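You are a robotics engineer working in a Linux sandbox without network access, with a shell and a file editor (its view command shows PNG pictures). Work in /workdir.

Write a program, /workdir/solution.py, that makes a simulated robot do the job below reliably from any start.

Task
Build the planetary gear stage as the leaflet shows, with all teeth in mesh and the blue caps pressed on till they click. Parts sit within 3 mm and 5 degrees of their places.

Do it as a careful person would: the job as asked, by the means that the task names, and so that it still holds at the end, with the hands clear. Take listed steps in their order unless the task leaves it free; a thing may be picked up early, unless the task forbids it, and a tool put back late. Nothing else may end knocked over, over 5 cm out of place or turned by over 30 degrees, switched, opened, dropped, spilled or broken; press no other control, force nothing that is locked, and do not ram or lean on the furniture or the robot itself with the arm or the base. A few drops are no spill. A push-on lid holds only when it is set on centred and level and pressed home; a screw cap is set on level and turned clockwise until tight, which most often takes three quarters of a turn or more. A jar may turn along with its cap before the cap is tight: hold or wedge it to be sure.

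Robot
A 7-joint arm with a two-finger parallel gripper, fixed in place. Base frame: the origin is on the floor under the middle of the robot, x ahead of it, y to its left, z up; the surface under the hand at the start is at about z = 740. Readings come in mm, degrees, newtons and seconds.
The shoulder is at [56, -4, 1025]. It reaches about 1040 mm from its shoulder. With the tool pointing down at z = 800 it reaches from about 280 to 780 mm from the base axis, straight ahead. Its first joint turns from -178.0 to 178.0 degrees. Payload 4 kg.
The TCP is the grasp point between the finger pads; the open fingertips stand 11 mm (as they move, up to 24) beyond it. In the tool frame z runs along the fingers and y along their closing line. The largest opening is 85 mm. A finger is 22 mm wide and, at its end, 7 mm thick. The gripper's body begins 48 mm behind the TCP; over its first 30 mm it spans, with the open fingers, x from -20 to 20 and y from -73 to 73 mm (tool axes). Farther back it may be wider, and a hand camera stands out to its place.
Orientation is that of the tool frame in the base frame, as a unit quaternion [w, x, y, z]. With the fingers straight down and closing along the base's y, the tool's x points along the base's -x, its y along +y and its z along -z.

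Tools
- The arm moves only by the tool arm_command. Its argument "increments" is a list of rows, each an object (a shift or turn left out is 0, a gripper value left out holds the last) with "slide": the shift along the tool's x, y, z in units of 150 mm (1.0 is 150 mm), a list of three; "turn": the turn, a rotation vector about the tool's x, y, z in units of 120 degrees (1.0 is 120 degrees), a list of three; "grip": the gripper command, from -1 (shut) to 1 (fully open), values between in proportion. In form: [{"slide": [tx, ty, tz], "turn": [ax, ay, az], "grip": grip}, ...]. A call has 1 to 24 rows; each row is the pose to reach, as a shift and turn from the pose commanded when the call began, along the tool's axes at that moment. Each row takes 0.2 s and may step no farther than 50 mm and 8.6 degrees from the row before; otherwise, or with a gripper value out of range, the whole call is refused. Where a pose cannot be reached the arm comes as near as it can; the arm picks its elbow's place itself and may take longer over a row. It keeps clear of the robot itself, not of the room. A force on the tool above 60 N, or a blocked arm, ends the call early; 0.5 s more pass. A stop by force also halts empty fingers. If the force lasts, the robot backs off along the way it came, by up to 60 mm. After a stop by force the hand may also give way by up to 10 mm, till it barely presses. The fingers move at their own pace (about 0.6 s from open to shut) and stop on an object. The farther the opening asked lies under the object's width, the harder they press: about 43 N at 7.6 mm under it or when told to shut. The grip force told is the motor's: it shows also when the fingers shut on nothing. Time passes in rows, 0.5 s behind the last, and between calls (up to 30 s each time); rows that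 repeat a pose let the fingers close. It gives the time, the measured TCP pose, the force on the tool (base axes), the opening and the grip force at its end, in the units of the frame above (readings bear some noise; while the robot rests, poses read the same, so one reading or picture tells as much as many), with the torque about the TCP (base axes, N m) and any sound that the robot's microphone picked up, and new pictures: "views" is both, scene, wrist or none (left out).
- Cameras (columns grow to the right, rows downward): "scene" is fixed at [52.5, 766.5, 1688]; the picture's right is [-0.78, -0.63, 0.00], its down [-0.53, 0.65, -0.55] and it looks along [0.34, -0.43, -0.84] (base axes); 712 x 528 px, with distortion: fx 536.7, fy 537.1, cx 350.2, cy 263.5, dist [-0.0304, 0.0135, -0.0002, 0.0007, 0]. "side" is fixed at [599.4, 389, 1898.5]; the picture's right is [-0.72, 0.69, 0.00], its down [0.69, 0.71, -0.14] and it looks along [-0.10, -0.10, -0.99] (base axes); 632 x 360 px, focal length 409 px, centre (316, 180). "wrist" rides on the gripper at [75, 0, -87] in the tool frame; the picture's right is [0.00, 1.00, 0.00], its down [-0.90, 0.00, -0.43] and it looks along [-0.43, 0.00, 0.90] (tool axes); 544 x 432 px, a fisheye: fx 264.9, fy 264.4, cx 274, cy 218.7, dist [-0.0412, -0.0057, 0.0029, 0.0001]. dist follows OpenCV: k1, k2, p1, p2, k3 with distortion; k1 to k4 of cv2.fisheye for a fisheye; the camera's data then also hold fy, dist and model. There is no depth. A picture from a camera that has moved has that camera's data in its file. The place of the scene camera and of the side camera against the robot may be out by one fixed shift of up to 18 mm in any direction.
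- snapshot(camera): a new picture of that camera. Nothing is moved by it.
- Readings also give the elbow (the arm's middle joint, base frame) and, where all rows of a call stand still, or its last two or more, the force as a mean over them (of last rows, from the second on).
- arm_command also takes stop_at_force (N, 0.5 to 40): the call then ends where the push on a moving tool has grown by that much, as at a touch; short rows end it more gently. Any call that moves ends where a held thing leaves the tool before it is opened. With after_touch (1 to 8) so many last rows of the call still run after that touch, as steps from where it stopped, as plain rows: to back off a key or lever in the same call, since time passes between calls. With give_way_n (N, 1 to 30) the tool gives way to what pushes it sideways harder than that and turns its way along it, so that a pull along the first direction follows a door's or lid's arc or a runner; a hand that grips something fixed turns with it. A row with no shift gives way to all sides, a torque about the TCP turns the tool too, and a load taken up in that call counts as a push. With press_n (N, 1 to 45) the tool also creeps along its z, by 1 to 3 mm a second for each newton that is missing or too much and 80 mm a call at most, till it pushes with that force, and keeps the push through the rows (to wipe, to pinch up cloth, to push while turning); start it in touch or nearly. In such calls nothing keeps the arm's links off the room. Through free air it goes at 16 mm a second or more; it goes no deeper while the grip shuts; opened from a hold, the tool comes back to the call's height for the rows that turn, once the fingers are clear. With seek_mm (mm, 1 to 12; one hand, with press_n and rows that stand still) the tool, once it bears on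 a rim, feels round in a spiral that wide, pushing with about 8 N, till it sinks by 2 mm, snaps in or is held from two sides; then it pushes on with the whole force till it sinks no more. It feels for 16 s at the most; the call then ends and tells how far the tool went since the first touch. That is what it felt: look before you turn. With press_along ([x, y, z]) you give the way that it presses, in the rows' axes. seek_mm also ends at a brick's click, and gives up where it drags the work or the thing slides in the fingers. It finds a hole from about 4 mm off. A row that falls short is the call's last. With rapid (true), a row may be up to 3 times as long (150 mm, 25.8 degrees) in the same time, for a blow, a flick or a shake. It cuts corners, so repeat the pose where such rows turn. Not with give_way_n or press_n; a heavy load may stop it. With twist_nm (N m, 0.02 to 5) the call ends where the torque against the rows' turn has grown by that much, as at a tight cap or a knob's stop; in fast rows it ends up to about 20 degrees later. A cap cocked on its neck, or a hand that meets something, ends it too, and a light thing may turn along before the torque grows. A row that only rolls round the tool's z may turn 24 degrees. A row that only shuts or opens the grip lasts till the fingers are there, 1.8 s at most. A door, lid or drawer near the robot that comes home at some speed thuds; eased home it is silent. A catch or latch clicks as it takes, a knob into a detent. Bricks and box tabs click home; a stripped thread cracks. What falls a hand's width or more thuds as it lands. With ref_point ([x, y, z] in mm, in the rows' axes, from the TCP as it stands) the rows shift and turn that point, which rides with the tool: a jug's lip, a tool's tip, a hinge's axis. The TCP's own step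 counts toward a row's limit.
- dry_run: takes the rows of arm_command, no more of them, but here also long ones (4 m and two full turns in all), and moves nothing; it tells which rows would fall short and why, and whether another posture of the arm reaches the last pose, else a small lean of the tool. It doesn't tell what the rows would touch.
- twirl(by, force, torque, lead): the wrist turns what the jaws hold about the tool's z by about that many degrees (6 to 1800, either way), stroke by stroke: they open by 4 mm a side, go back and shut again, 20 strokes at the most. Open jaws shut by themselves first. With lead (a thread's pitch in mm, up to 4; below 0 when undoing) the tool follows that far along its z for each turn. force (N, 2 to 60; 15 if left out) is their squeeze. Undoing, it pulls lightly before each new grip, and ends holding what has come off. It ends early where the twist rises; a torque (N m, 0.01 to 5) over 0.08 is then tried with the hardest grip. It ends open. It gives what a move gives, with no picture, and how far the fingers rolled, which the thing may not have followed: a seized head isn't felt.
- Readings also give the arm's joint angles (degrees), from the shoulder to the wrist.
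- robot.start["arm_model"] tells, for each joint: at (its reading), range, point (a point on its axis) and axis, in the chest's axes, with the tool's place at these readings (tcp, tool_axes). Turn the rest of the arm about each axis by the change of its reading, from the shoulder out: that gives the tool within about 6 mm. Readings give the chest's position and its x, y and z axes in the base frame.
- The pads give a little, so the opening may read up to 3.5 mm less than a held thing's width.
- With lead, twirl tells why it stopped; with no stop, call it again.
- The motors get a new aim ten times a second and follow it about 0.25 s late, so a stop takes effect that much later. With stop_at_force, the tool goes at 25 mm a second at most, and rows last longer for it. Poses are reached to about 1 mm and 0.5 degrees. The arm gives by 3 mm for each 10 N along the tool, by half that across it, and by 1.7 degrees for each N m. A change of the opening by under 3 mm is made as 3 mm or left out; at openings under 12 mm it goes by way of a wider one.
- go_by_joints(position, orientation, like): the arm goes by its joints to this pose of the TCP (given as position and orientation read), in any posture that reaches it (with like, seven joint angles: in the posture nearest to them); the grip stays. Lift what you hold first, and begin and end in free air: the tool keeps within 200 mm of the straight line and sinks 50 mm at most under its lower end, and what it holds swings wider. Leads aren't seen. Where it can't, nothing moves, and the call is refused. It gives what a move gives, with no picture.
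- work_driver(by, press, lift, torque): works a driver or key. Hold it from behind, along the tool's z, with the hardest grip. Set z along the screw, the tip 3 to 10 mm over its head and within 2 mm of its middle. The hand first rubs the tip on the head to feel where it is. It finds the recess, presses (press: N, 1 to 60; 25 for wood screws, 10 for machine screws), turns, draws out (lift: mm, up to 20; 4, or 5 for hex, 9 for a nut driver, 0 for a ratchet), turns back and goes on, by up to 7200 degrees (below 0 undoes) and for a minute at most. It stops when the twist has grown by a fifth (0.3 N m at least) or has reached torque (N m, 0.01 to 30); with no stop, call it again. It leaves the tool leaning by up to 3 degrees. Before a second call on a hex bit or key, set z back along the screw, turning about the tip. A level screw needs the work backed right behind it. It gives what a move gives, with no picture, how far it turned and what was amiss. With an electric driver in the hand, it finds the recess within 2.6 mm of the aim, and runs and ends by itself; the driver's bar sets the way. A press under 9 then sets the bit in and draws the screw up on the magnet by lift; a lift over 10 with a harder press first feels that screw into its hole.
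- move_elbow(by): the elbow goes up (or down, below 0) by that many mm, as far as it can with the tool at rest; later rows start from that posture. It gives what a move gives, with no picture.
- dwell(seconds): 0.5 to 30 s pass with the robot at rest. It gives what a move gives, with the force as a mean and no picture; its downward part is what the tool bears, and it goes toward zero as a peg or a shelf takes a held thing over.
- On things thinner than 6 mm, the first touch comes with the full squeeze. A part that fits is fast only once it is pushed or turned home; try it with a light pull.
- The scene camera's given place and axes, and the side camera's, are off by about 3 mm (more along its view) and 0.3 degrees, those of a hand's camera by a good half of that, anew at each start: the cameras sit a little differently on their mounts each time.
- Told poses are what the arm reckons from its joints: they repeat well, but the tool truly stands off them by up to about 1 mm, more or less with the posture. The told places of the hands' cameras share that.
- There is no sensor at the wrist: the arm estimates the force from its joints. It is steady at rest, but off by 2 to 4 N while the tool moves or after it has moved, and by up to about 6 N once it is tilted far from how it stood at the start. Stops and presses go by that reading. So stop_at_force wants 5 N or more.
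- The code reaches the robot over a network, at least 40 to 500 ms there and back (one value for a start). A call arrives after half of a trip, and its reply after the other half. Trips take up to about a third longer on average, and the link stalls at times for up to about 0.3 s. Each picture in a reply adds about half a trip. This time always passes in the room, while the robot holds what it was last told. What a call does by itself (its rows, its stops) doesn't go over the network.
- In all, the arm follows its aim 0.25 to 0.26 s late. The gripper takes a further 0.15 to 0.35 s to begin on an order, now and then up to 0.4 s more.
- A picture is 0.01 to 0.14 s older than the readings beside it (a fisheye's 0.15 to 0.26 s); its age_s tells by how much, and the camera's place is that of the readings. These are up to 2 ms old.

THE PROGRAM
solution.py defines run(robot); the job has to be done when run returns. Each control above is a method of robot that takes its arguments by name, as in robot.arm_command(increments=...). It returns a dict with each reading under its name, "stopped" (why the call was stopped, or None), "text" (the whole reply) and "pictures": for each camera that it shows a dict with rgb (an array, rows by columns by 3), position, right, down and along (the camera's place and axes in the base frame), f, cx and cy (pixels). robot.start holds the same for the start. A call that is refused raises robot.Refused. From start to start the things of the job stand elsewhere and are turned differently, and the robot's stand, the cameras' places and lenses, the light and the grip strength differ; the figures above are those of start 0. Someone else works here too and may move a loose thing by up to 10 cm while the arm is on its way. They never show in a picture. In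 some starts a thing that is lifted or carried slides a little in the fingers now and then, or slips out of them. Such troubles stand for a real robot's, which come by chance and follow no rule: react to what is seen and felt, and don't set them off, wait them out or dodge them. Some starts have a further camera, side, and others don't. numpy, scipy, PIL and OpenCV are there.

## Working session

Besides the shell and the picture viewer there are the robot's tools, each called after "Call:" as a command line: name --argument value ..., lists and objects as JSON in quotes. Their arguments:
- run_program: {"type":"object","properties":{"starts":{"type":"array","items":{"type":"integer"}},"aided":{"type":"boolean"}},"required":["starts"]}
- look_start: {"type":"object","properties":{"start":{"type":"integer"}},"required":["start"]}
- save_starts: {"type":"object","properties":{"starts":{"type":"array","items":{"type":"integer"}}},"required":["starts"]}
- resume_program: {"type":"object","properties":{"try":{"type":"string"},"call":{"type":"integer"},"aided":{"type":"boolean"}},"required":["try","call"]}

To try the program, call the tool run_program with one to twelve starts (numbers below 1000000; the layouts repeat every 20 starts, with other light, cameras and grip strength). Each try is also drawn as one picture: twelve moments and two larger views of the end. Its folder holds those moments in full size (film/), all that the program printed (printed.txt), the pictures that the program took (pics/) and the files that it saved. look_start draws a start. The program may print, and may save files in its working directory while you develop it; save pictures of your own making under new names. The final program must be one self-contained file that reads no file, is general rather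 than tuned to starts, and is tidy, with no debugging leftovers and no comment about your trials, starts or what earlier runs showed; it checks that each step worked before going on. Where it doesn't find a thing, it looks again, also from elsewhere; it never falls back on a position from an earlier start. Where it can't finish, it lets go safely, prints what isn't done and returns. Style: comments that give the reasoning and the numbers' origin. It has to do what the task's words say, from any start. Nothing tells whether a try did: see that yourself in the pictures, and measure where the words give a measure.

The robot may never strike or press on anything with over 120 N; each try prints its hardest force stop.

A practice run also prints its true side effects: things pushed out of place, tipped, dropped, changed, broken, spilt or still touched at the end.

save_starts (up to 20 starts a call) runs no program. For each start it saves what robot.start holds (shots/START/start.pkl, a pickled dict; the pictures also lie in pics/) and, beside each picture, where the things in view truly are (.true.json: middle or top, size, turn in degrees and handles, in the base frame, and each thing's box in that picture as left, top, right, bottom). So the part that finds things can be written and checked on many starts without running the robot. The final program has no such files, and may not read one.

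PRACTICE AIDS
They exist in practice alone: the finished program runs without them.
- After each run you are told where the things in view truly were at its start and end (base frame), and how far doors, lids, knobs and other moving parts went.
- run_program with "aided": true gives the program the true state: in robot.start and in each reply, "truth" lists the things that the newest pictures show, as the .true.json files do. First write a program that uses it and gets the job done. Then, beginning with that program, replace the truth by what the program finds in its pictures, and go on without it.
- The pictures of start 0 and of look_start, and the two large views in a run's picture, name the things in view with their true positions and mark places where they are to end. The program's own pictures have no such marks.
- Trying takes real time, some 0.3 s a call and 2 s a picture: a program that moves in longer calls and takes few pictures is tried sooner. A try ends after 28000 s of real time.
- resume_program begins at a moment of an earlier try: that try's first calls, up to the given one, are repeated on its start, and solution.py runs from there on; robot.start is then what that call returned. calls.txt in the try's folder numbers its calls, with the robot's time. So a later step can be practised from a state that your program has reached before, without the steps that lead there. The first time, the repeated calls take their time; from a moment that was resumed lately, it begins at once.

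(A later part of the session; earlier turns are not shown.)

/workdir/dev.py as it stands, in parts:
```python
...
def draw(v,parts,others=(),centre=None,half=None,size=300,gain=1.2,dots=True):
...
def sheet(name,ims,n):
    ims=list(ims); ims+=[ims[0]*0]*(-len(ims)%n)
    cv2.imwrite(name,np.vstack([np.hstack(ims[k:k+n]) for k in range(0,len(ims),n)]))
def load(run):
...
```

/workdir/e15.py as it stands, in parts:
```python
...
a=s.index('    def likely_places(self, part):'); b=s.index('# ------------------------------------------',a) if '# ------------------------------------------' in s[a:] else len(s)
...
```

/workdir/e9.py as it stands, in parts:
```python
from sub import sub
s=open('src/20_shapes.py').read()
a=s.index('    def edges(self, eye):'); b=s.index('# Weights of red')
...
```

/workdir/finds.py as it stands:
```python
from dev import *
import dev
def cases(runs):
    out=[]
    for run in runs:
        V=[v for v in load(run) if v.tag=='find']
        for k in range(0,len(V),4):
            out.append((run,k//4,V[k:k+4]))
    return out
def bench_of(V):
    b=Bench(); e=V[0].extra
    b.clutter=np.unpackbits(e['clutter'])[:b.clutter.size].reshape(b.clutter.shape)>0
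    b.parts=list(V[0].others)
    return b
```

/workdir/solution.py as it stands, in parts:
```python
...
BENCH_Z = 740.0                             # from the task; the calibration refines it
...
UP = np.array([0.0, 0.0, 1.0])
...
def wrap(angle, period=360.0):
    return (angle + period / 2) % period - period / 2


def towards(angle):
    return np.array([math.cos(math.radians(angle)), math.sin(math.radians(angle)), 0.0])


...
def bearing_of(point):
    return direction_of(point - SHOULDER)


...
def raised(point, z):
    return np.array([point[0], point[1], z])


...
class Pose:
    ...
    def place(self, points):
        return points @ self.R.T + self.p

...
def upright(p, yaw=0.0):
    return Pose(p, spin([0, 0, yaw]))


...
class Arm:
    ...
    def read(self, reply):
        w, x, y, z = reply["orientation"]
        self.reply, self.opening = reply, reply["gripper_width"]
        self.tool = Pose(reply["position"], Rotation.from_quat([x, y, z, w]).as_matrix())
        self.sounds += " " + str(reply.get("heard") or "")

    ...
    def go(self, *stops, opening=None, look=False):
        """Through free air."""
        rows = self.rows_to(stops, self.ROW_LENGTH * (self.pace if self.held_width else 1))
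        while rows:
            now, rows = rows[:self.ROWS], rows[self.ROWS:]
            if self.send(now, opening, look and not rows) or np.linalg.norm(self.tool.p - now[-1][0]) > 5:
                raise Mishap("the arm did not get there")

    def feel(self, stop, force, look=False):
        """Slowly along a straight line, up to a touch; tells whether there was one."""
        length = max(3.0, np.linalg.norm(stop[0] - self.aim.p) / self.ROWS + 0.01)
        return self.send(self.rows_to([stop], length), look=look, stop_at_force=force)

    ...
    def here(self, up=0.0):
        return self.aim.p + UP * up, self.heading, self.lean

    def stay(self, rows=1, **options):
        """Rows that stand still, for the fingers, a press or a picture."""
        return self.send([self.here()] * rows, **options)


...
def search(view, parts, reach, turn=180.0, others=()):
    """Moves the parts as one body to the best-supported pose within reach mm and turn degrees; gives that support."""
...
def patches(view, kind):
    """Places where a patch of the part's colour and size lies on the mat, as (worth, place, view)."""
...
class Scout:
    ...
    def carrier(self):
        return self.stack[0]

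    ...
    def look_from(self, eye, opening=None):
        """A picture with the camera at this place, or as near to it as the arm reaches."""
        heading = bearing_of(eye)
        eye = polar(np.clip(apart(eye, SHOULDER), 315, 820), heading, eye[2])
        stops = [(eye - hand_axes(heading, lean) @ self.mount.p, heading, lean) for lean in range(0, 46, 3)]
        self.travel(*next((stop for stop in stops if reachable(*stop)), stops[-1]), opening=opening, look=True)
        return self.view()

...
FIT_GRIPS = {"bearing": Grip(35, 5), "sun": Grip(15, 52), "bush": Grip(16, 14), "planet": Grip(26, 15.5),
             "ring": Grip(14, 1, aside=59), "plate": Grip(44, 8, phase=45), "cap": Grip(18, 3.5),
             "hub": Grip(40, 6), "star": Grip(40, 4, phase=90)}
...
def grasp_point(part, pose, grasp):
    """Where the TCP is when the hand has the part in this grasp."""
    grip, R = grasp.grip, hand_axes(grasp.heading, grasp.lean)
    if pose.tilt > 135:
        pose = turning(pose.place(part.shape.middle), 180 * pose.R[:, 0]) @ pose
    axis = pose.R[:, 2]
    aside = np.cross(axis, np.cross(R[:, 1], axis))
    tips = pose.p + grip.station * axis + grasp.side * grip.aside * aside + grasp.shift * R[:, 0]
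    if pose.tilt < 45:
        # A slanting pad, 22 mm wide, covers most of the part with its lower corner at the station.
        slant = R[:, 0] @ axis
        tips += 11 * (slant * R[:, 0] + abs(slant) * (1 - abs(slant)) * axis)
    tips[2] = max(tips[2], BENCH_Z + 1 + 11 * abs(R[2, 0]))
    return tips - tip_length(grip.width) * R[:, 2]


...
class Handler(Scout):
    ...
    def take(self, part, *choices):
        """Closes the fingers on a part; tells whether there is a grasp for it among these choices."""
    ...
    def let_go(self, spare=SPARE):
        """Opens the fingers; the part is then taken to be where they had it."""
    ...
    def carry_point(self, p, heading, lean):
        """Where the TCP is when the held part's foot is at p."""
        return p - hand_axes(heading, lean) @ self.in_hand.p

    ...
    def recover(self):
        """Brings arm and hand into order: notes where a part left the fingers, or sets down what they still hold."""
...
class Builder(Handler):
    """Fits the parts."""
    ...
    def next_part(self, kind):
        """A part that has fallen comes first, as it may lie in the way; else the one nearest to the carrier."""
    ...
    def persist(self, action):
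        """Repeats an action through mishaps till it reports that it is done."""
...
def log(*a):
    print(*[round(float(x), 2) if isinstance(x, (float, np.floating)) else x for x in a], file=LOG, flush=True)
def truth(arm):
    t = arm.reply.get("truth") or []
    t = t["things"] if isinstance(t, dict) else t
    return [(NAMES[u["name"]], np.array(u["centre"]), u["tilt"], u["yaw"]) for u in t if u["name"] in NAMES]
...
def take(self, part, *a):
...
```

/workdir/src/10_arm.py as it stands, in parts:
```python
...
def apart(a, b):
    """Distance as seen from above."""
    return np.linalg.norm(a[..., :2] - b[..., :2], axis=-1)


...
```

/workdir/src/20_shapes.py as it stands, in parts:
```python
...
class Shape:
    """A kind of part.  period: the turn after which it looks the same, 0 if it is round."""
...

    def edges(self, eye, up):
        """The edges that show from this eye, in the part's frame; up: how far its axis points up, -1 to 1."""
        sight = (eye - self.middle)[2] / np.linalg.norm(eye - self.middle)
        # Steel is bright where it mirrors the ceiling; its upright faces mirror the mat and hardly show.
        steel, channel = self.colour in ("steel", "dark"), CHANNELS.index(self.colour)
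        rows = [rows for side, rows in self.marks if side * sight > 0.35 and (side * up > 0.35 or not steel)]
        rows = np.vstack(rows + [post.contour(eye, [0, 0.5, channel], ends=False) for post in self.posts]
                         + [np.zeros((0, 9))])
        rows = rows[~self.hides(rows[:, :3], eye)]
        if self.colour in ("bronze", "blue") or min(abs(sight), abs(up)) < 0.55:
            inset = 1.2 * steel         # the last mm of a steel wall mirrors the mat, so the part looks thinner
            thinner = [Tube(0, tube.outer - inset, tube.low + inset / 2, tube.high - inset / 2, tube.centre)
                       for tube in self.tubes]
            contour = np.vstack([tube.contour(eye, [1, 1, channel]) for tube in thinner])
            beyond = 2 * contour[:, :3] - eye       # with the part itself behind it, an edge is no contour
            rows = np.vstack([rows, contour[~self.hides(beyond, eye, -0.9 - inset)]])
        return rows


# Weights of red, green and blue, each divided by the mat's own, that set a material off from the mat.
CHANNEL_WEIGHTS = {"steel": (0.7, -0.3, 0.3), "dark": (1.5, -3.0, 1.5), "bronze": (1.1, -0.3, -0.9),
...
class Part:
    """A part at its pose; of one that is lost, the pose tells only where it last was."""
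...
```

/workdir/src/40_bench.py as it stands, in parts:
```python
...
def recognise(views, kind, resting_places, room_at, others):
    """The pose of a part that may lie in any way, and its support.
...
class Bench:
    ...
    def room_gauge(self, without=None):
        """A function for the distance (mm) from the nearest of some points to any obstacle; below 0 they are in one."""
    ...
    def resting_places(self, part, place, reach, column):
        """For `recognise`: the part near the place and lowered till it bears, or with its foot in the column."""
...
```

```bash
cd /workdir && cat probes/ring3.py; cat probes/carry.py | head -60
```

```text
CASES = [(0, 75, 4), (25, 120, 0), (55, 120, 0), (85, 120, 0)]
def real_run(robot):
    b = resumed(robot); arm = b.arm
    step = STEPS[10]
    b.bench.parts = [p for p in b.bench.parts if p.kind != 'carrier' or p is b.carrier]
    ring = b.next_part('ring')
    def recover():
        if ring.lost:
            b.find(ring, b.seat(step).p + np.outer(np.arange(0, step.entry - step.seat + 4, 2), UP))
            log("  sits", b.sits(ring, step))
        return b.stands(ring) or b.fetch(ring)
    for off, z, turn in CASES:
        log("== CASE", off, z, arm.reply["clock"])
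        try:
            b.inspect()
            g = b.approaches(ring, step)[0]
            b.take(ring, [g.grip], [g.lean], [0], 20)
            g = b.approaches(ring, step, [-1 if b.in_hand.p[1] > 20 else 1], [0])[0]
            p = raised(b.carrier.pose.p + off * towards(random.uniform(0, 360)), BENCH_Z + z)
            stop = b.carry_point(p, g.heading + turn, 0), g.heading + turn, 0
            b.travel(*stop)
            arm.feel(stop, 10)
            arm.stay(4, opening=24)
            raise Mishap("forced")
        except Mishap as m:
            log("MISHAP", m)
        b.persist(recover)
    b.persist(lambda: b.advance(step))

NAMES={'planet carrier':'carrier','sealed bearing':'bearing','sun gear':'sun','bronze planet bush':'bush','planet gear':'planet','ring gear':'ring','carrier plate':'plate','coupling hub':'hub','red coupling star':'star','blue pin cap':'cap'}
def things(reply):
    t = reply.get("truth") or []
    return t["things"] if isinstance(t, dict) else t
def build(robot):
    b = Builder(robot); arm = b.arm
    T = [t for t in things(robot.start) if t["name"] in NAMES]
    car = np.array([t for t in T if t["name"] == "planet carrier"][0]["centre"])
    arm.raise_elbow(polar(420, bearing_of(arm.p), 1000))
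    order = ["bearing", "sun", "bush", "planet", "ring", "plate", "cap", "hub", "star"]
    T = sorted([t for t in T if NAMES[t["name"]] in order], key=lambda t: order.index(NAMES[t["name"]]))
    n = 0
    def near(t, at):
        return min([u for u in things(arm.reply) if u["name"] == t["name"]], key=lambda u: np.linalg.norm(np.array(u["centre"][:2]) - at[:2]), default=None)
    for t in T * 3:
        if t["tilt"] > 5: continue
        kind = NAMES[t["name"]]; grip = RELAY_GRIPS[kind]
        pose = upright([*t["centre"][:2], 740])
        h = bearing_of(pose.p)
        if kind == "star": h = h + wrap(t["yaw"] + 30 + 90 - h, 60)
        p = grasp_point(pose, grip, h, 0)
        if not reachable(p + UP * 118, h, 0): continue
        up = raised(p, p[2] + 118)
        arm.go((raised(arm.aim_p, max(arm.aim_p[2], 890)), arm.heading, 0), (up, h, 0), (p + UP * 35, h, 0), opening=min(85, grip.width + 16))
        if b.lower(p, h, 0, 8, step=9): log("blocked", kind); continue
        arm.send([(arm.aim_p, arm.aim_R)], 0)
        if abs(arm.opening + 1 - grip.width) > 4: log("missed", kind, arm.opening); continue
        t0, w0 = arm.reply["clock"], arm.opening; n += 1
        hand = Pose(arm.p, arm.R).inverse() @ Pose(t["centre"])
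        over = raised(p + (car - pose.p), up[2])
        if not reachable(over, h, 0): over = polar(640, bearing_of(over), over[2])
        lost = False
        for name, stop in (("rise", (up, h, 0)), ("travel", (over, bearing_of(over), 0)), ("back", (up, h, 0)), ("near", (p + UP * 25, h, 0))):
            r = arm.go(stop, look=name == "near")
            at = Pose(arm.p, arm.R).place(hand.p)
            if r["stopped"] or abs(arm.opening - w0) > 1 or r.get("heard"):
                log("EVENT", n, kind, name, f"dt {r['clock'] - t0:.1f} w {w0} {arm.opening} up {arm.p[2] - p[2]:.0f} far {np.linalg.norm((arm.p - p)[:2]):.0f}", (r["stopped"] or "")[:45], r.get("heard"))
                if arm.opening < w0 - 5:
                    lost = True
                    arm.go((raised(at - 75 * towards(arm.heading), 900), arm.heading, 0), opening=85, look=True)
                    keep(b.view(), "drop", [Part(kind, upright(raised(at, 740)))])
                    u = near(t, at)
                    if u: log("   FELL", np.array(u["centre"]) - [at[0], at[1], 740], "tilt", u["tilt"]); t.update(u)
                    break
        if not lost:
            u = near(t, at)
            d = arm.R.T @ (np.array(u["centre"]) - at) if u else None
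            log("SLID" if u and (abs(d[2]) > 2 or u["tilt"] > 2) else "ok", n, kind, d, u and u["tilt"], u and wrap(u["yaw"] - t["yaw"]))
            b.lower(p - UP, h, 0, 8, step=9)
            if u: t["centre"] = [u["centre"][0], u["centre"][1], t["centre"][2]]; t["yaw"] = u["yaw"]
            arm.send([(arm.aim_p, arm.aim_R)], min(85, grip.width + 16))
    log("EVENT done", n, arm.reply["clock"])
```

```bash
cd /workdir && cat > probes/ring4.py <<'E'

def real_run(robot):
    b = Builder(robot); arm = b.arm
    b.persist(b.prepare)
    ring = b.next_part('ring')
    home = ring.pose.p.copy()
    for phase in PHASES:
        try:
            b.recover()
            if ring.lost:
                ring.lost = False
                ring.pose = upright(raised(ring.pose.p, b.carrier.pose.p[2]))
                view = b.look_from(raised(ring.pose.p, b.LOOK_Z), opening=85)
                search(view, [ring], 30)
            b.failed_grasps.clear()
            b.take(ring, [FIT_GRIPS['ring']._replace(phase=phase * 360 / 44)], [0], [0], 50)
            w, f, z = arm.opening, arm.reply["gripper_force"], b.in_hand.p[2]
            got = wrap(arm.heading - ring.pose.yaw, 360 / 44) / (360 / 44)
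            start = arm.here()
            over = (b.carry_point(home + UP * 55, arm.heading, 0), arm.heading, 0)
            arm.go(arm.here(55))
            arm.stay(5)
            w2 = arm.opening
            arm.go(over, (over[0] + 70 * towards(bearing_of(home) + 0), arm.heading + 20, 0), (over[0] + UP * 40, arm.heading, 0), over, look=True)
            t = min((u for u in truth(arm) if u[0] == 'ring'), key=lambda u: 0)
            log("TRIAL", phase, got, "w", w, w2, arm.opening, "f", f, "z", z, "held: sunk", (arm.tool @ b.in_hand).place(ring.shape.middle)[2] - t[1][2], "tilt", t[2])
            arm.feel(arm.here(-58), 6)
            b.let_go()
            ring.pose = upright(raised(ring.pose.p, b.carrier.pose.p[2]), ring.pose.yaw)
        except Mishap as m:
            log("TRIAL", phase, got, "w", w, "f", f, "z", z, "SLIP", m, arm.tool.p - start[0])
E
(cat src/*.py probes/ring4.py; echo "PHASES = [0, 0.5, 0.25, 0.125, 0.375, -0.125, 0, 0.5, -0.25, 0.06, -0.06, 0]") > solution.py; python -c "import ast;ast.parse(open('solution.py').read())"
```

```text
(no output)
```

Call:
run_program --starts '[37]' --aided true

```text
start 37: the program ran to its end; ended at 109 s after 22 calls; force stops 0; side effects: none; picture: runs/039_start37/film.png
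truly, at the start (base frame, mm): planet carrier middle [468.0, 338.0, 773.0], turned 118.0 degrees; sealed bearing middle [277.0, 342.0, 745.0], turned 161.0 degrees; sealed bearing middle [518.0, 94.0, 745.0], turned -136.0 degrees; sun gear middle [398.0, 216.0, 778.0], turned -37.0 degrees; bronze planet bush middle [753.0, 398.0, 755.0], turned 91.0 degrees; planet gear middle [241.0, 553.0, 752.0], turned 149.0 degrees; bronze planet bush middle [624.0, 19.0, 755.0], turned 150.0 degrees; planet gear middle [239.0, 429.0, 752.0], turned -51.0 degrees; bronze planet bush middle [673.0, -78.0, 755.0], turned 43.0 degrees; planet gear middle [139.0, 585.0, 752.0], turned -57.0 degrees; bronze planet bush middle [630.0, 394.0, 755.0], turned -48.0 degrees; planet gear middle [154.0, 710.0, 752.0], turned 99.0 degrees; ring gear middle [375.0, 518.0, 748.0], turned -43.0 degrees; carrier plate middle [272.0, 687.0, 749.0], turned -38.0 degrees; coupling hub middle [585.0, 107.0, 754.0], turned -124.0 degrees; red coupling star middle [569.0, 237.0, 746.0], turned -21.0 degrees
truly, at the end (base frame, mm): planet carrier middle [468.0, 338.0, 773.0], turned 118.0 degrees; sealed bearing middle [277.0, 342.0, 745.0], turned 161.0 degrees; sealed bearing middle [518.0, 94.0, 745.0], turned -136.0 degrees; sun gear middle [398.0, 216.0, 778.0], turned -37.0 degrees; bronze planet bush middle [753.0, 398.0, 755.0], turned 91.0 degrees; planet gear middle [241.0, 553.0, 752.0], turned 149.0 degrees; bronze planet bush middle [624.0, 19.0, 755.0], turned 150.0 degrees; planet gear middle [239.0, 429.0, 752.0], turned -51.0 degrees; bronze planet bush middle [673.0, -78.0, 755.0], turned 43.0 degrees; planet gear middle [139.0, 585.0, 752.0], turned -57.0 degrees; bronze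 planet bush middle [630.0, 394.0, 755.0], turned -48.0 degrees; planet gear middle [154.0, 710.0, 752.0], turned 99.0 degrees; ring gear middle [352.0, 442.0, 748.0], turned -43.0 degrees; carrier plate middle [272.0, 687.0, 749.0], turned -38.0 degrees; coupling hub middle [585.0, 107.0, 754.0], turned -124.0 degrees; red coupling star middle [569.0, 237.0, 746.0], turned -21.0 degrees
Traceback (most recent call last):
  File "solution.py", line 1830, in real_run
    b.take(ring, [FIT_GRIPS['ring']._replace(phase=phase * 360 / 44)], [0], [0], 50)
    ~~~~~~^^^^^^^^^^^^^^^^^^^^^^^^^^^^^^^^^^^^^^^^^^^^^^^^^^^^^^^^^^^^^^^^^^^^^^^^^^
  File "solution.py", line 1745, in take
    got = real_take(self, part, *a)
  File "solution.py", line 1351, in take
    self.see_standing(part, views + [self.view()], 2.5, 4)
    ~~~~~~~~~~~~~~~~~^^^^^^^^^^^^^^^^^^^^^^^^^^^^^^^^^^^^^
  File "solution.py", line 1334, in see_standing
    raise Mishap(f"the {part.kind} is not where it was")
<run_path>.Mishap: the ring is not where it was

During handling of the above exception, another exception occurred:

Traceback (most recent call last):
  File "solution.py", line 1810, in run
    real_run(robot)
    ~~~~~~~~^^^^^^^
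  File "solution.py", line 1845, in real_run
    log("TRIAL", phase, got, "w", w, "f", f, "z", z, "SLIP", m, arm.tool.p - start[0])
                        ^^^
UnboundLocalError: cannot access local variable 'got' where it is not associated with a value
```

```bash
cd /workdir; grep TRIAL runs/039_start37/log.txt; cat runs/039_start37/printed.txt | tail
```

```text
Traceback (most recent call last):
  File "solution.py", line 1810, in run
    real_run(robot)
    ~~~~~~~~^^^^^^^
  File "solution.py", line 1845, in real_run
    log("TRIAL", phase, got, "w", w, "f", f, "z", z, "SLIP", m, arm.tool.p - start[0])
                        ^^^
UnboundLocalError: cannot access local variable 'got' where it is not associated with a value
```

```bash
cd /workdir && python - <<'E'
s=open('probes/ring4.py').read()
s=s.replace("""        try:
            b.recover()
""","""        got = w = f = z = None; start = arm.here()
        try:
            b.recover()
""").replace("""                ring.lost = False
                ring.pose = upright(raised(ring.pose.p, b.carrier.pose.p[2]))
                view = b.look_from(raised(ring.pose.p, b.LOOK_Z), opening=85)
                search(view, [ring], 30)
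""","""                view = b.look_from(raised(ring.pose.p, b.LOOK_Z + 50), opening=85)
                ring.pose = upright(raised(max(patches(view, 'ring'), key=lambda c: c[0])[1], b.carrier.pose.p[2]))
                ring.lost = False
                search(view, [ring], 12)
""")
open('probes/ring4.py','w').write(s)
E
(cat src/*.py probes/ring4.py; echo "PHASES = [0, 0, 0.5, 0.25, 0.125, 0.375, -0.125, 0, 0.5, -0.25, 0.06, -0.06, 0]") > solution.py; python -c "import ast;ast.parse(open('solution.py').read())"
```

```text
(no output)
```

Call:
run_program --starts '[37]' --aided true

```text
start 37: the program ran to its end; ended at 373 s after 167 calls; force stops 0; side effects: none; picture: runs/040_start37/film.png
truly, at the start (base frame, mm): planet carrier middle [468.0, 338.0, 773.0], turned 118.0 degrees; sealed bearing middle [277.0, 342.0, 745.0], turned 161.0 degrees; sealed bearing middle [518.0, 94.0, 745.0], turned -136.0 degrees; sun gear middle [398.0, 216.0, 778.0], turned -37.0 degrees; bronze planet bush middle [753.0, 398.0, 755.0], turned 91.0 degrees; planet gear middle [241.0, 553.0, 752.0], turned 149.0 degrees; bronze planet bush middle [624.0, 19.0, 755.0], turned 150.0 degrees; planet gear middle [239.0, 429.0, 752.0], turned -51.0 degrees; bronze planet bush middle [673.0, -78.0, 755.0], turned 43.0 degrees; planet gear middle [139.0, 585.0, 752.0], turned -57.0 degrees; bronze planet bush middle [630.0, 394.0, 755.0], turned -48.0 degrees; planet gear middle [154.0, 710.0, 752.0], turned 99.0 degrees; ring gear middle [375.0, 518.0, 748.0], turned -43.0 degrees; carrier plate middle [272.0, 687.0, 749.0], turned -38.0 degrees; coupling hub middle [585.0, 107.0, 754.0], turned -124.0 degrees; red coupling star middle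 [569.0, 237.0, 746.0], turned -21.0 degrees
truly, at the end (base frame, mm): planet carrier middle [468.0, 338.0, 773.0], turned 118.0 degrees; sealed bearing middle [277.0, 342.0, 745.0], turned 161.0 degrees; sealed bearing middle [518.0, 94.0, 745.0], turned -136.0 degrees; sun gear middle [398.0, 216.0, 778.0], turned -37.0 degrees; bronze planet bush middle [753.0, 398.0, 755.0], turned 91.0 degrees; planet gear middle [241.0, 553.0, 752.0], turned 149.0 degrees; bronze planet bush middle [624.0, 19.0, 755.0], turned 150.0 degrees; planet gear middle [239.0, 429.0, 752.0], turned -51.0 degrees; bronze planet bush middle [673.0, -78.0, 755.0], turned 43.0 degrees; planet gear middle [139.0, 585.0, 752.0], turned -57.0 degrees; bronze planet bush middle [630.0, 394.0, 755.0], turned -48.0 degrees; planet gear middle [154.0, 710.0, 752.0], turned 99.0 degrees; ring gear middle [375.0, 516.0, 748.0], turned 0.0 degrees; carrier plate middle [272.0, 687.0, 749.0], turned -38.0 degrees; coupling hub middle [585.0, 107.0, 754.0], turned -124.0 degrees; red coupling star middle [569.0, 237.0, 746.0], turned -21.0 degrees
```

```bash
cd /workdir; grep TRIAL runs/040_start37/log.txt; cat runs/040_start37/printed.txt | tail
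```

```text
TRIAL 0 -0.01 w 13.9 13.9 14.3 f 20.9 z 24.62 held: sunk 2.83 tilt 2
TRIAL 0 -0.0 w 13.9 13.9 14.3 f 20.8 z 25.01 held: sunk 2.28 tilt 2
TRIAL 0.5 -0.5 w 13.6 f 20.2 z 25.1 SLIP the part slipped [10.58 18.01 82.7 ]
TRIAL 0.25 0.24 w 13.3 f 21.0 z 24.98 SLIP the part slipped [-13.52 -52.84  55.39]
TRIAL 0.12 0.12 w 13.6 13.9 13.9 f 20.4 z 24.64 held: sunk 6.36 tilt 5
TRIAL 0.38 0.36 w 13.3 f 20.3 z 25.07 SLIP the part slipped [28.26 48.53 55.42]
TRIAL -0.12 -0.13 w 13.6 13.3 13.3 f 20.5 z 25.05 held: sunk 2.2 tilt 2
TRIAL 0 0.0 w 13.9 f 20.3 z 25.11 SLIP the part slipped [16.97 28.33 76.34]
TRIAL 0.5 0.5 w 12.7 f 21.0 z 24.93 SLIP the part slipped [-21.4  -63.19  56.19]
TRIAL -0.25 -0.25 w 13.3 f 20.9 z 24.86 SLIP the part slipped [ -2.15 -31.06  54.44]
TRIAL 0.06 0.06 w 13.9 f 20.9 z 25.16 SLIP the part slipped [22.79 36.56 58.42]
TRIAL -0.06 -0.07 w 13.9 13.9 13.9 f 20.9 z 24.57 held: sunk 1.98 tilt 2
TRIAL 0 -0.01 w 13.9 13.9 13.9 f 20.8 z 24.61 held: sunk 2.81 tilt 2
```

```bash
cd /workdir && python - <<'E'
s=open('probes/ring4.py').read()
s=s.replace("for phase in PHASES:","for phase, pace, station in PHASES:").replace("_replace(phase=phase * 360 / 44)","_replace(phase=phase * 360 / 44, station=station)")
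s=s.replace("            start = arm.here()\n            over","            start = arm.here(); arm.pace = pace; arm.ROW_TURN = 15 * pace; got = (round(got, 2), pace, station) if 0 else got\n            over")
s=s.replace('log("TRIAL", phase,','log("TRIAL", phase, pace, station,').replace("            b.recover()\n","            arm.ROW_TURN = 7.5\n            b.recover()\n")
s=s.replace('arm.feel(arm.here(-58), 6)','arm.ROW_TURN = 7.5\n            arm.feel(arm.here(-58), 6)')
open('probes/ring5.py','w').write(s)
E
(cat src/*.py probes/ring5.py | sed 's/BENCH_Z + 1 + 11 \* abs/BENCH_Z - 2 + 11 * abs/'; echo "PHASES = [(0, .5, 1)] + [(0.5, 0.15, 1.3), (0.5, 0.5, -0.3), (0.25, 0.15, 1.3), (0.25, 0.5, -0.3)] * 3 + [(0, 0.15, 1.8), (0, 1, -0.3)] * 2") > solution.py; python -c "import ast;ast.parse(open('solution.py').read())"; grep -c "BENCH_Z - 2 + 11" solution.py
```

```text
1
```

Call:
run_program --starts '[37]' --aided true

```text
start 37: the program ran to its end; ended at 426 s after 187 calls; force stops 0; side effects: gear ring is still touched; picture: runs/041_start37/film.png
truly, at the start (base frame, mm): planet carrier middle [468.0, 338.0, 773.0], turned 118.0 degrees; sealed bearing middle [277.0, 342.0, 745.0], turned 161.0 degrees; sealed bearing middle [518.0, 94.0, 745.0], turned -136.0 degrees; sun gear middle [398.0, 216.0, 778.0], turned -37.0 degrees; bronze planet bush middle [753.0, 398.0, 755.0], turned 91.0 degrees; planet gear middle [241.0, 553.0, 752.0], turned 149.0 degrees; bronze planet bush middle [624.0, 19.0, 755.0], turned 150.0 degrees; planet gear middle [239.0, 429.0, 752.0], turned -51.0 degrees; bronze planet bush middle [673.0, -78.0, 755.0], turned 43.0 degrees; planet gear middle [139.0, 585.0, 752.0], turned -57.0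 degrees; bronze planet bush middle [630.0, 394.0, 755.0], turned -48.0 degrees; planet gear middle [154.0, 710.0, 752.0], turned 99.0 degrees; ring gear middle [375.0, 518.0, 748.0], turned -43.0 degrees; carrier plate middle [272.0, 687.0, 749.0], turned -38.0 degrees; coupling hub middle [585.0, 107.0, 754.0], turned -124.0 degrees; red coupling star middle [569.0, 237.0, 746.0], turned -21.0 degrees
truly, at the end (base frame, mm): planet carrier middle [468.0, 338.0, 773.0], turned 118.0 degrees; sealed bearing middle [277.0, 342.0, 745.0], turned 161.0 degrees; sealed bearing middle [518.0, 94.0, 745.0], turned -136.0 degrees; sun gear middle [398.0, 216.0, 778.0], turned -37.0 degrees; bronze planet bush middle [753.0, 398.0, 755.0], turned 91.0 degrees; planet gear middle [241.0, 553.0, 752.0], turned 149.0 degrees; bronze planet bush middle [624.0, 19.0, 755.0], turned 150.0 degrees; planet gear middle [239.0, 429.0, 752.0], turned -51.0 degrees; bronze planet bush middle [673.0, -78.0, 755.0], turned 43.0 degrees; planet gear middle [139.0, 585.0, 752.0], turned -57.0 degrees; bronze planet bush middle [630.0, 394.0, 755.0], turned -48.0 degrees; planet gear middle [154.0, 710.0, 752.0], turned 99.0 degrees; ring gear middle [376.0, 520.0, 801.0], turned -3.0 degrees; carrier plate middle [272.0, 687.0, 749.0], turned -38.0 degrees; coupling hub middle [585.0, 107.0, 754.0], turned -124.0 degrees; red coupling star middle [569.0, 237.0, 746.0], turned -21.0 degrees
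Traceback (most recent call last):
  File "solution.py", line 1810, in run
    real_run(robot)
    ~~~~~~~~^^^^^^^
  File "solution.py", line 1840, in real_run
    arm.go(over, (over[0] + 70 * towards(bearing_of(home) + 0), arm.heading + 20, 0), (over[0] + UP * 40, arm.heading, 0), over, look=True)
    ~~~~~~^^^^^^^^^^^^^^^^^^^^^^^^^^^^^^^^^^^^^^^^^^^^^^^^^^^^^^^^^^^^^^^^^^^^^^^^^^^^^^^^^^^^^^^^^^^^^^^^^^^^^^^^^^^^^^^^^^^^^^^^^^^^^^^^^
  File "solution.py", line 253, in go
    if self.send(now, opening, look and not rows) or np.linalg.norm(self.tool.p - now[-1][0]) > 5:
       ~~~~~~~~~^^^^^^^^^^^^^^^^^^^^^^^^^^^^^^^^^
  File "solution.py", line 1788, in send
    return real_send(self, stops, opening, look, **options)
  File "solution.py", line 221, in send
    self.read(self.robot.arm_command(increments=rows, **options, **({"views": "wrist"} if look else {})))
              ~~~~~~~~~~~~~~~~~~~~~~^^^^^^^^^^^^^^^^^^^^^^^^^^^^^^^^^^^^^^^^^^^^^^^^^^^^^^^^^^^^^^^^^^^^
Refused: row 2 steps farther than a row can; nothing moved
```

```bash
cd /workdir; grep -E "TRIAL|stop8" runs/041_start37/log.txt | cut -c1-130; cat runs/041_start37/printed.txt | tail
```

```text
TRIAL 0 0.5 1 -0.01 w 13.9 14.3 14.3 f 20.5 z 24.69 held: sunk 4.22 tilt 3
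TRIAL 0.5 0.15 1.3 -0.5 w 13.6 f 20.8 z 25.03 SLIP the part slipped [18.94 31.76 54.26]
TRIAL 0.5 0.5 -0.3 0.5 w 12.7 13.3 17.1 f 20.8 z 24.5 held: sunk 28.46 tilt 25
TRIAL 0.25 0.15 1.3 0.24 w 13.3 f 20.7 z 25.95 SLIP the part slipped [25.85 44.07 64.8 ]
TRIAL 0.25 0.5 -0.3 0.25 w 13.9 f 20.5 z 24.46 SLIP the part slipped [-25.3  -26.02  73.16]
TRIAL 0.5 0.15 1.3 0.49 w 12.7 f 20.6 z 25.39 SLIP the part slipped [56.88 31.41 61.59]
TRIAL 0.5 0.5 -0.3 0.5 w 12.7 f 20.6 z 24.05 SLIP the part slipped [-35.06 -22.22  55.89]
TRIAL 0.25 0.15 1.3 0.25 w 13.3 f 21.2 z 25.17 SLIP the part slipped [ 8.06 34.86 54.84]
TRIAL 0.25 0.5 -0.3 0.25 w 13.9 f 20.6 z 24.21 SLIP the part slipped [ -0.01 -10.49  93.45]
TRIAL 0.5 0.15 1.3 0.5 w 12.7 f 20.2 z 25.88 SLIP the part slipped [25.59  1.13 56.11]
TRIAL 0.5 0.5 -0.3 -0.5 w 12.7 13.3 14.3 f 20.4 z 24.44 held: sunk 30.79 tilt 22
TRIAL 0.25 0.15 1.3 0.25 w 13.3 f 21.0 z 25.19 SLIP the part slipped [23.97 39.34 55.67]
TRIAL 0.25 0.5 -0.3 0.25 w 13.3 13.3 16.7 f 20.9 z 24.24 held: sunk 29.55 tilt 25
TRIAL 0 0.15 1.8 -0.0 w 13.9 13.9 13.9 f 21.2 z 26.1 held: sunk 3.8 tilt 3
  File "solution.py", line 221, in send
    self.read(self.robot.arm_command(increments=rows, **options, **({"views": "wrist"} if look else {})))
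              ~~~~~~~~~~~~~~~~~~~~~~^^^^^^^^^^^^^^^^^^^^^^^^^^^^^^^^^^^^^^^^^^^^^^^^^^^^^^^^^^^^^^^^^^^^
           ~~~~~~~~~~~~^^
Refused: row 2 steps farther than a row can; nothing moved
```

```bash
cd /workdir && export OMP_NUM_THREADS=1 OPENBLAS_NUM_THREADS=1 && cat r5.py; cat > x1.py <<'E'
from dev import *
V=load('038_start30')
ims=[]
ch=[v for v in V if v.tag=='changes']
F=[v for v in V if v.tag=='find']
t=[u for u in F[0].extra['truth'] if u[0]=='sun']; print(t)
car=ch[-1].parts[0]
for v in F[4:8]:
    ims.append(draw(v,v.parts,centre=car.pose.p+UP*30,half=85,size=330,dots=False))
v=ch[-1]
ims.append(draw(v,v.parts,centre=car.pose.p+UP*30,half=110,size=330,dots=False))
m=np.uint8(v.extra['changed']*255); ims.append(cv2.cvtColor(cv2.resize(m,(330,330),interpolation=0),cv2.COLOR_GRAY2BGR))
print(len(F),len(ch),[ (v.parts[0].kind, v.extra['place']) for v in F[::4]])
sheet('v/a.png',ims,3)
E
python x1.py
```

```text
from finds import *
import dev,sys
print({k:s.rests for k,s in SHAPES.items()})
L=[]
dev.log=lambda *a: L.append(a)
for run,k,V in cases(sys.argv[2:]):
    part=V[0].parts[0]
    if sys.argv[1]!='all' and part.kind not in sys.argv[1]: continue
    b=bench_of(V); e=V[0].extra; col=e['column']; L.clear(); t=time.time()
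    pose,s=recognise(V,part.kind,b.resting_places(part,e['place'],e['reach'],col[apart(col,e['place'])<e['reach']+10]),b.room_gauge(part),V[0].others)
    g=Part(part.kind,pose)
    tr=min((u for u in e['truth'] if u[0]==part.kind),key=lambda u:np.linalg.norm(u[1]-g.middle),default=None)
    alt=sorted([(round(a[-1]),a[2]) for a in L],reverse=True)
    print(run,k,part.kind,g.middle,round(pose.tilt),round(s,2),'| true',(g.middle-tr[1],tr[2]) if tr else '','|',[alt[0]]+[a for a in alt if abs(a[1]-alt[0][1])>15][:2],f'{time.time()-t:.0f}s',flush=True)
[('sun', array([427., 256., 778.]), 0, 65.0)]
48 3 [('bearing', array([370.21, 471.72, 784.96])), ('sun', array([383.07, 493.95, 784.96])), ('sun', array([372.04, 472.94, 740.  ])), ('sun', array([510.08, 350.8 , 760.  ])), ('sun', array([515.74, 340.17, 760.  ])), ('sun', array([369.05, 777.99, 760.  ])), ('sun', array([524.1 , 365.19, 760.  ])), ('sun', array([384.72, 496.65, 784.96])), ('sun', array([372.04, 472.94, 740.  ])), ('sun', array([510.42, 351.02, 760.  ])), ('sun', array([368.92, 777.98, 760.  ])), ('sun', array([523.01, 364.76, 760.  ]))]
```

View /workdir/v/a.png

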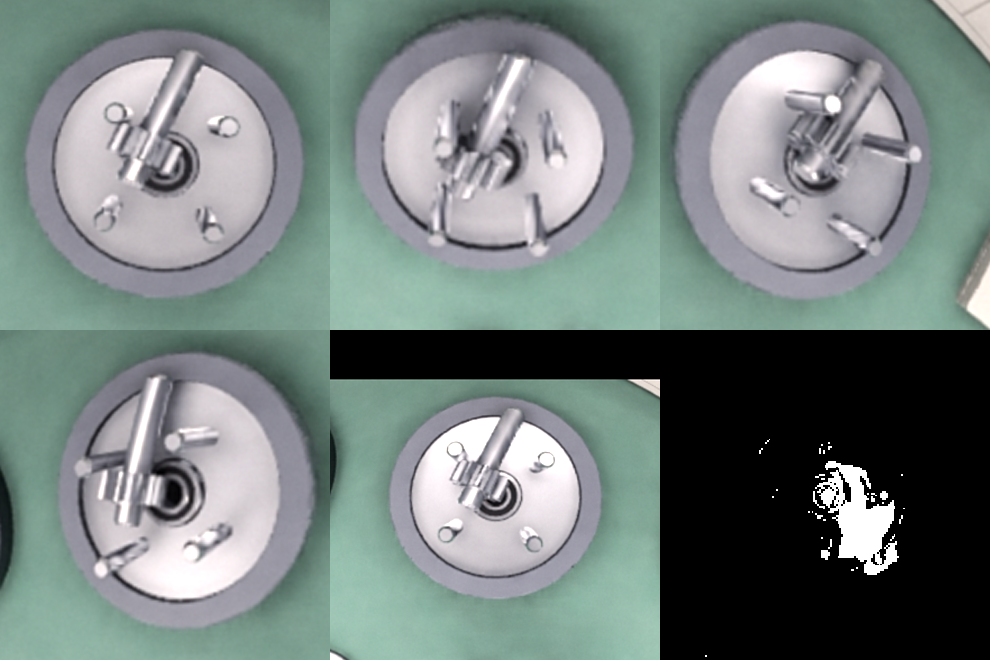

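```bash
cd /workdir && export OMP_NUM_THREADS=1 OPENBLAS_NUM_THREADS=1 && cat finds.py; grep -H "FIND" runs/0[1-3]*/log.txt | grep -E "sun|planet|bearing|hub|plate" | awk '{ if ($0 !~ /\] 0 0\.[6-9]/) print}' | sed 's/runs\///; s/\/log.txt://' | cut -c1-150 | grep -v 038_start30 | head -60
```

```text
from dev import *
import dev
def cases(runs):
    out=[]
    for run in runs:
        V=[v for v in load(run) if v.tag=='find']
        for k in range(0,len(V),4):
            out.append((run,k//4,V[k:k+4]))
    return out
def bench_of(V):
    b=Bench(); e=V[0].extra
    b.clutter=np.unpackbits(e['clutter'])[:b.clutter.size].reshape(b.clutter.shape)>0
    b.parts=list(V[0].others)
    return b
019_start1  FIND bearing [575.26 161.73 745.5 ] 20.47 -> [574.69 161.51 744.13] 1 0.97 TRUE off [ 0.69 -0.49 -0.87] tilt 0
019_start1  FIND bearing [518.85 205.5  745.5 ] 20.7 -> [518.13 205.37 745.1 ] 1 0.97 TRUE off [ 1.13 -0.63  0.1 ] tilt 180
019_start2  FIND bearing [552.87 227.96 745.5 ] 20.8 -> [551.57 227.86 745.35] 1 0.99 TRUE off [-0.43 -0.14  0.35] tilt 0
019_start4  FIND plate [355.89 405.07 749.  ] 25.96 -> [369.47 402.83 778.95] 44 0.85 TRUE off [ 0.47 -0.17 -0.05] tilt 44
019_start7  FIND sun [614.33 436.46 785.09] 26.67 -> [601.63 421.1  792.17] 1 0.6 TRUE off [0.63 0.1  0.17] tilt 0
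019_start7  FIND hub [588.52 259.83 754.5 ] 22.96 -> [589.33 260.68 754.51] 1 0.82 TRUE off [ 0.33 -0.32  0.51] tilt 0
021_start10  FIND planet [370.46 508.2  784.78] 24.7 -> [369.48 508.94 789.43] 7 0.8 TRUE off [ 0.48 -0.06 -0.57] tilt 7
021_start16  FIND bearing [612.94 232.35 785.39] 29.72 -> [597.3  219.14 760.82] 3 0.87 TRUE off [ 0.3  -0.86  0.82] tilt 3
021_start16  FIND planet [605.42 553.35 752.  ] 17.26 -> [610.52 542.78 792.98] 96 0.12 TRUE off [262.52  65.78  40.98] tilt 0
021_start16  FIND planet [580.42 193.39 785.39] 19.86 -> [577.21 190.6  778.51] 1 0.77 TRUE off [ 0.21 -0.4   0.51] tilt 0
021_start16  FIND hub [596.74 221.46 785.39] 25.61 -> [597.75 219.61 828.29] 0 0.57 TRUE off [ 0.75 -0.39  1.29] tilt 0
021_start17  FIND bearing [688.58 254.46 745.5 ] 17.22 -> [684.13 269.22 756.16] 79 0.23 TRUE off [216.13 -68.78  -3.84] tilt 0
021_start17  FIND bearing [685.98 250.11 745.5 ] 18.04 -> [683.47 269.74 757.16] 77 0.19 TRUE off [215.47 -69.26  -1.84] tilt 0
021_start17  FIND hub [682.79 257.62 754.5 ] 17.55 -> [675.92 276.65 758.65] 109 0.25 TRUE off [207.92 -62.35 -68.35] tilt 0
021_start17  FIND hub [470.31 339.21 785.55] 25.86 -> [468.34 338.69 828.23] 0 0.58 TRUE off [ 0.34 -0.31  1.23] tilt 0
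022_start0  FIND plate [318.34 400.75 749.  ] 30.93 -> [302.09 401.24 748.58] 1 0.82 TRUE off [ 0.09  0.24 -0.42] tilt 0
022_start18  FIND sun [ 745.56 -210.03  760.  ] 22.47 -> [ 745.29 -217.3   752.88] 101 0.42 TRUE off [-1.71 -0.3  -1.12] tilt 102
022_start18  FIND sun [ 714.38 -232.22  740.  ] 20 -> [ 721.98 -223.76  752.57] 101 0.08 TRUE off [-25.02  -6.76  -1.43] tilt 102
022_start18  FIND sun [660.3  -75.37 760.  ] 32.87 -> [657.68 -74.36 752.26] 85 0.25 TRUE off [-89.32 142.64  -1.74] tilt 102
022_start18  FIND sun [ 865.54 -124.34  760.  ] 28.31 -> [ 889.29 -115.72 1003.08] 84 0.18 TRUE off [142.29 101.28 249.08] tilt 102
022_start18  FIND sun [660.16 -63.02 760.  ] 33.83 -> [658.29 -65.73 750.72] 89 0.24 TRUE off [-88.71 151.27  -3.28] tilt 102
022_start3  FIND plate [321.73 328.07 749.  ] 36.5 -> [323.32 328.95 762.16] 18 0.97 TRUE off [-0.68 -0.05 -0.84] tilt 18
037_start1  FIND sun [455.74 255.12 760.  ] 22.75 -> [452.93 248.62 753.94] 101 0.65 TRUE off [ 0.93 -0.38 -0.06] tilt 102
037_start12  FIND sun [493.51 286.1  760.  ] 15.95 -> [491.03 289.05 769.15] 135 0.34 TRUE off [ 0.03  0.05 -0.85] tilt 133
037_start12  FIND sun [497.98 309.13 784.91] 26.96 -> [490.96 288.88 768.28] 135 0.43 TRUE off [-0.04 -0.12 -1.72] tilt 133
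037_start12  FIND sun [637.7  160.09 760.  ] 22.05 -> [640.46 152.57 754.82] 101 0.6 TRUE off [ 0.46 -0.43  0.82] tilt 102
037_start5  FIND sun [673.75 -30.68 760.  ] 20.7 -> [663.42 -18.74 762.57] 82 0.47 TRUE off [0.42 0.26 2.57] tilt 83
038_start24  FIND bearing [442.48 367.86 785.01] 19.82 -> [443.41 369.81 759.26] 1 0.79 TRUE off [ 0.41 -0.19 -0.74] tilt 0
038_start24  FIND sun [593.92  93.11 760.  ] 22.77 -> [587.12  92.65 754.82] 101 0.59 TRUE off [-0.88 -0.35  0.82] tilt 102
038_start24  FIND sun [595.15  86.28 760.  ] 22.25 -> [587.91  86.69 754.48] 101 0.6 TRUE off [-1.09 -0.31  0.48] tilt 102
038_start24  FIND sun [610.25 101.18 760.  ] 22.16 -> [613.2   94.76 755.17] 101 0.53 TRUE off [ 1.2  -0.24  1.17] tilt 102
```

```bash
cd /workdir && export OMP_NUM_THREADS=1 OPENBLAS_NUM_THREADS=1 && cat > x2.py <<'E'
from finds import *
import dev,sys
L=[]
dev.log=lambda *a: L.append(a)
src=open('src/20_shapes.py').read()
import textwrap
a=src.index('    def edges(self, eye, up):'); b=src.index('# Weights of red')
C=[c for c in cases(['038_start30']) if c[1] in (1,2,7,8)]+[c for c in cases(['037_start12']) if c[1] in (0,)]
for sign,inset in ((0,0),(-1,0),(0,0.6)):
    code=textwrap.dedent(src[a:b]).replace('1.2 * steel',f'{inset} * steel').replace('[1, 1, channel]',f'[{sign}, 1, channel]')
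    ns={}; exec(code,dev.__dict__,ns); Shape.edges=ns['edges']
    for run,k,V in C:
        part=V[0].parts[0]
        bn=bench_of(V); e=V[0].extra; col=e['column']; L.clear(); t=time.time()
        pose,s=recognise(V,part.kind,bn.resting_places(part,e['place'],e['reach'],col[apart(col,e['place'])<e['reach']+10]),bn.room_gauge(part),V[0].others)
        g=Part(part.kind,pose)
        tr=np.array([385,496,779]) if '30' in run else np.array([491,289,770])
        print(sign,inset,run,k,g.middle-tr,round(pose.tilt),round(s,2),sorted([(round(a[-1]),a[2]) for a in L],reverse=True)[:4],f'{time.time()-t:.0f}s',flush=True)
E
timeout 570 python x2.py
```

```text
0 0 038_start30 1 [-0.51  0.59 -0.86] 102 0.53 [(189, 102), (165, 99), (91, 73), (89, 98)] 66s
0 0 038_start30 2 [ 1.18 -4.5  -2.43] 105 0.47 [(129, 105), (97, 103), (73, 74), (72, 101)] 58s
0 0 038_start30 7 [-0.83  0.16 -3.71] 102 0.61 [(198, 102), (122, 91), (108, 110), (108, 97)] 59s
0 0 038_start30 8 [ 2.2  -4.85 -4.09] 102 0.46 [(98, 102), (89, 96), (84, 107), (84, 80)] 34s
0 0 037_start12 0 [ 0.77 -0.38 -0.66] 134 0.38 [(63, 134), (15, 102), (0, 80), (-6, 88)] 39s
-1 0 038_start30 1 [  4.36 -11.21  -2.37] 84 0.17 [(-80, 84), (-112, 107), (-117, 101), (-126, 95)] 49s
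-1 0 038_start30 2 [-22.92 -24.29  -4.12] 110 0.17 [(-69, 110), (-97, 107), (-113, 133), (-114, 72)] 38s
-1 0 038_start30 7 [  5.45  -7.65 -24.71] 101 -0.06 [(-33, 101), (-35, 79), (-49, 23), (-52, 21)] 54s
-1 0 038_start30 8 [ -2.61 -13.16  -3.14] 82 0.2 [(-51, 82), (-56, 89), (-71, 77), (-72, 86)] 54s
-1 0 037_start12 0 [-5.74  0.12  1.21] 129 0.2 [(-65, 129), (-83, 101), (-94, 134), (-100, 101)] 42s
0 0.6 038_start30 1 [-0.4   0.12 -0.24] 104 0.54 [(195, 104), (134, 90), (94, 109), (88, 71)] 56s
```

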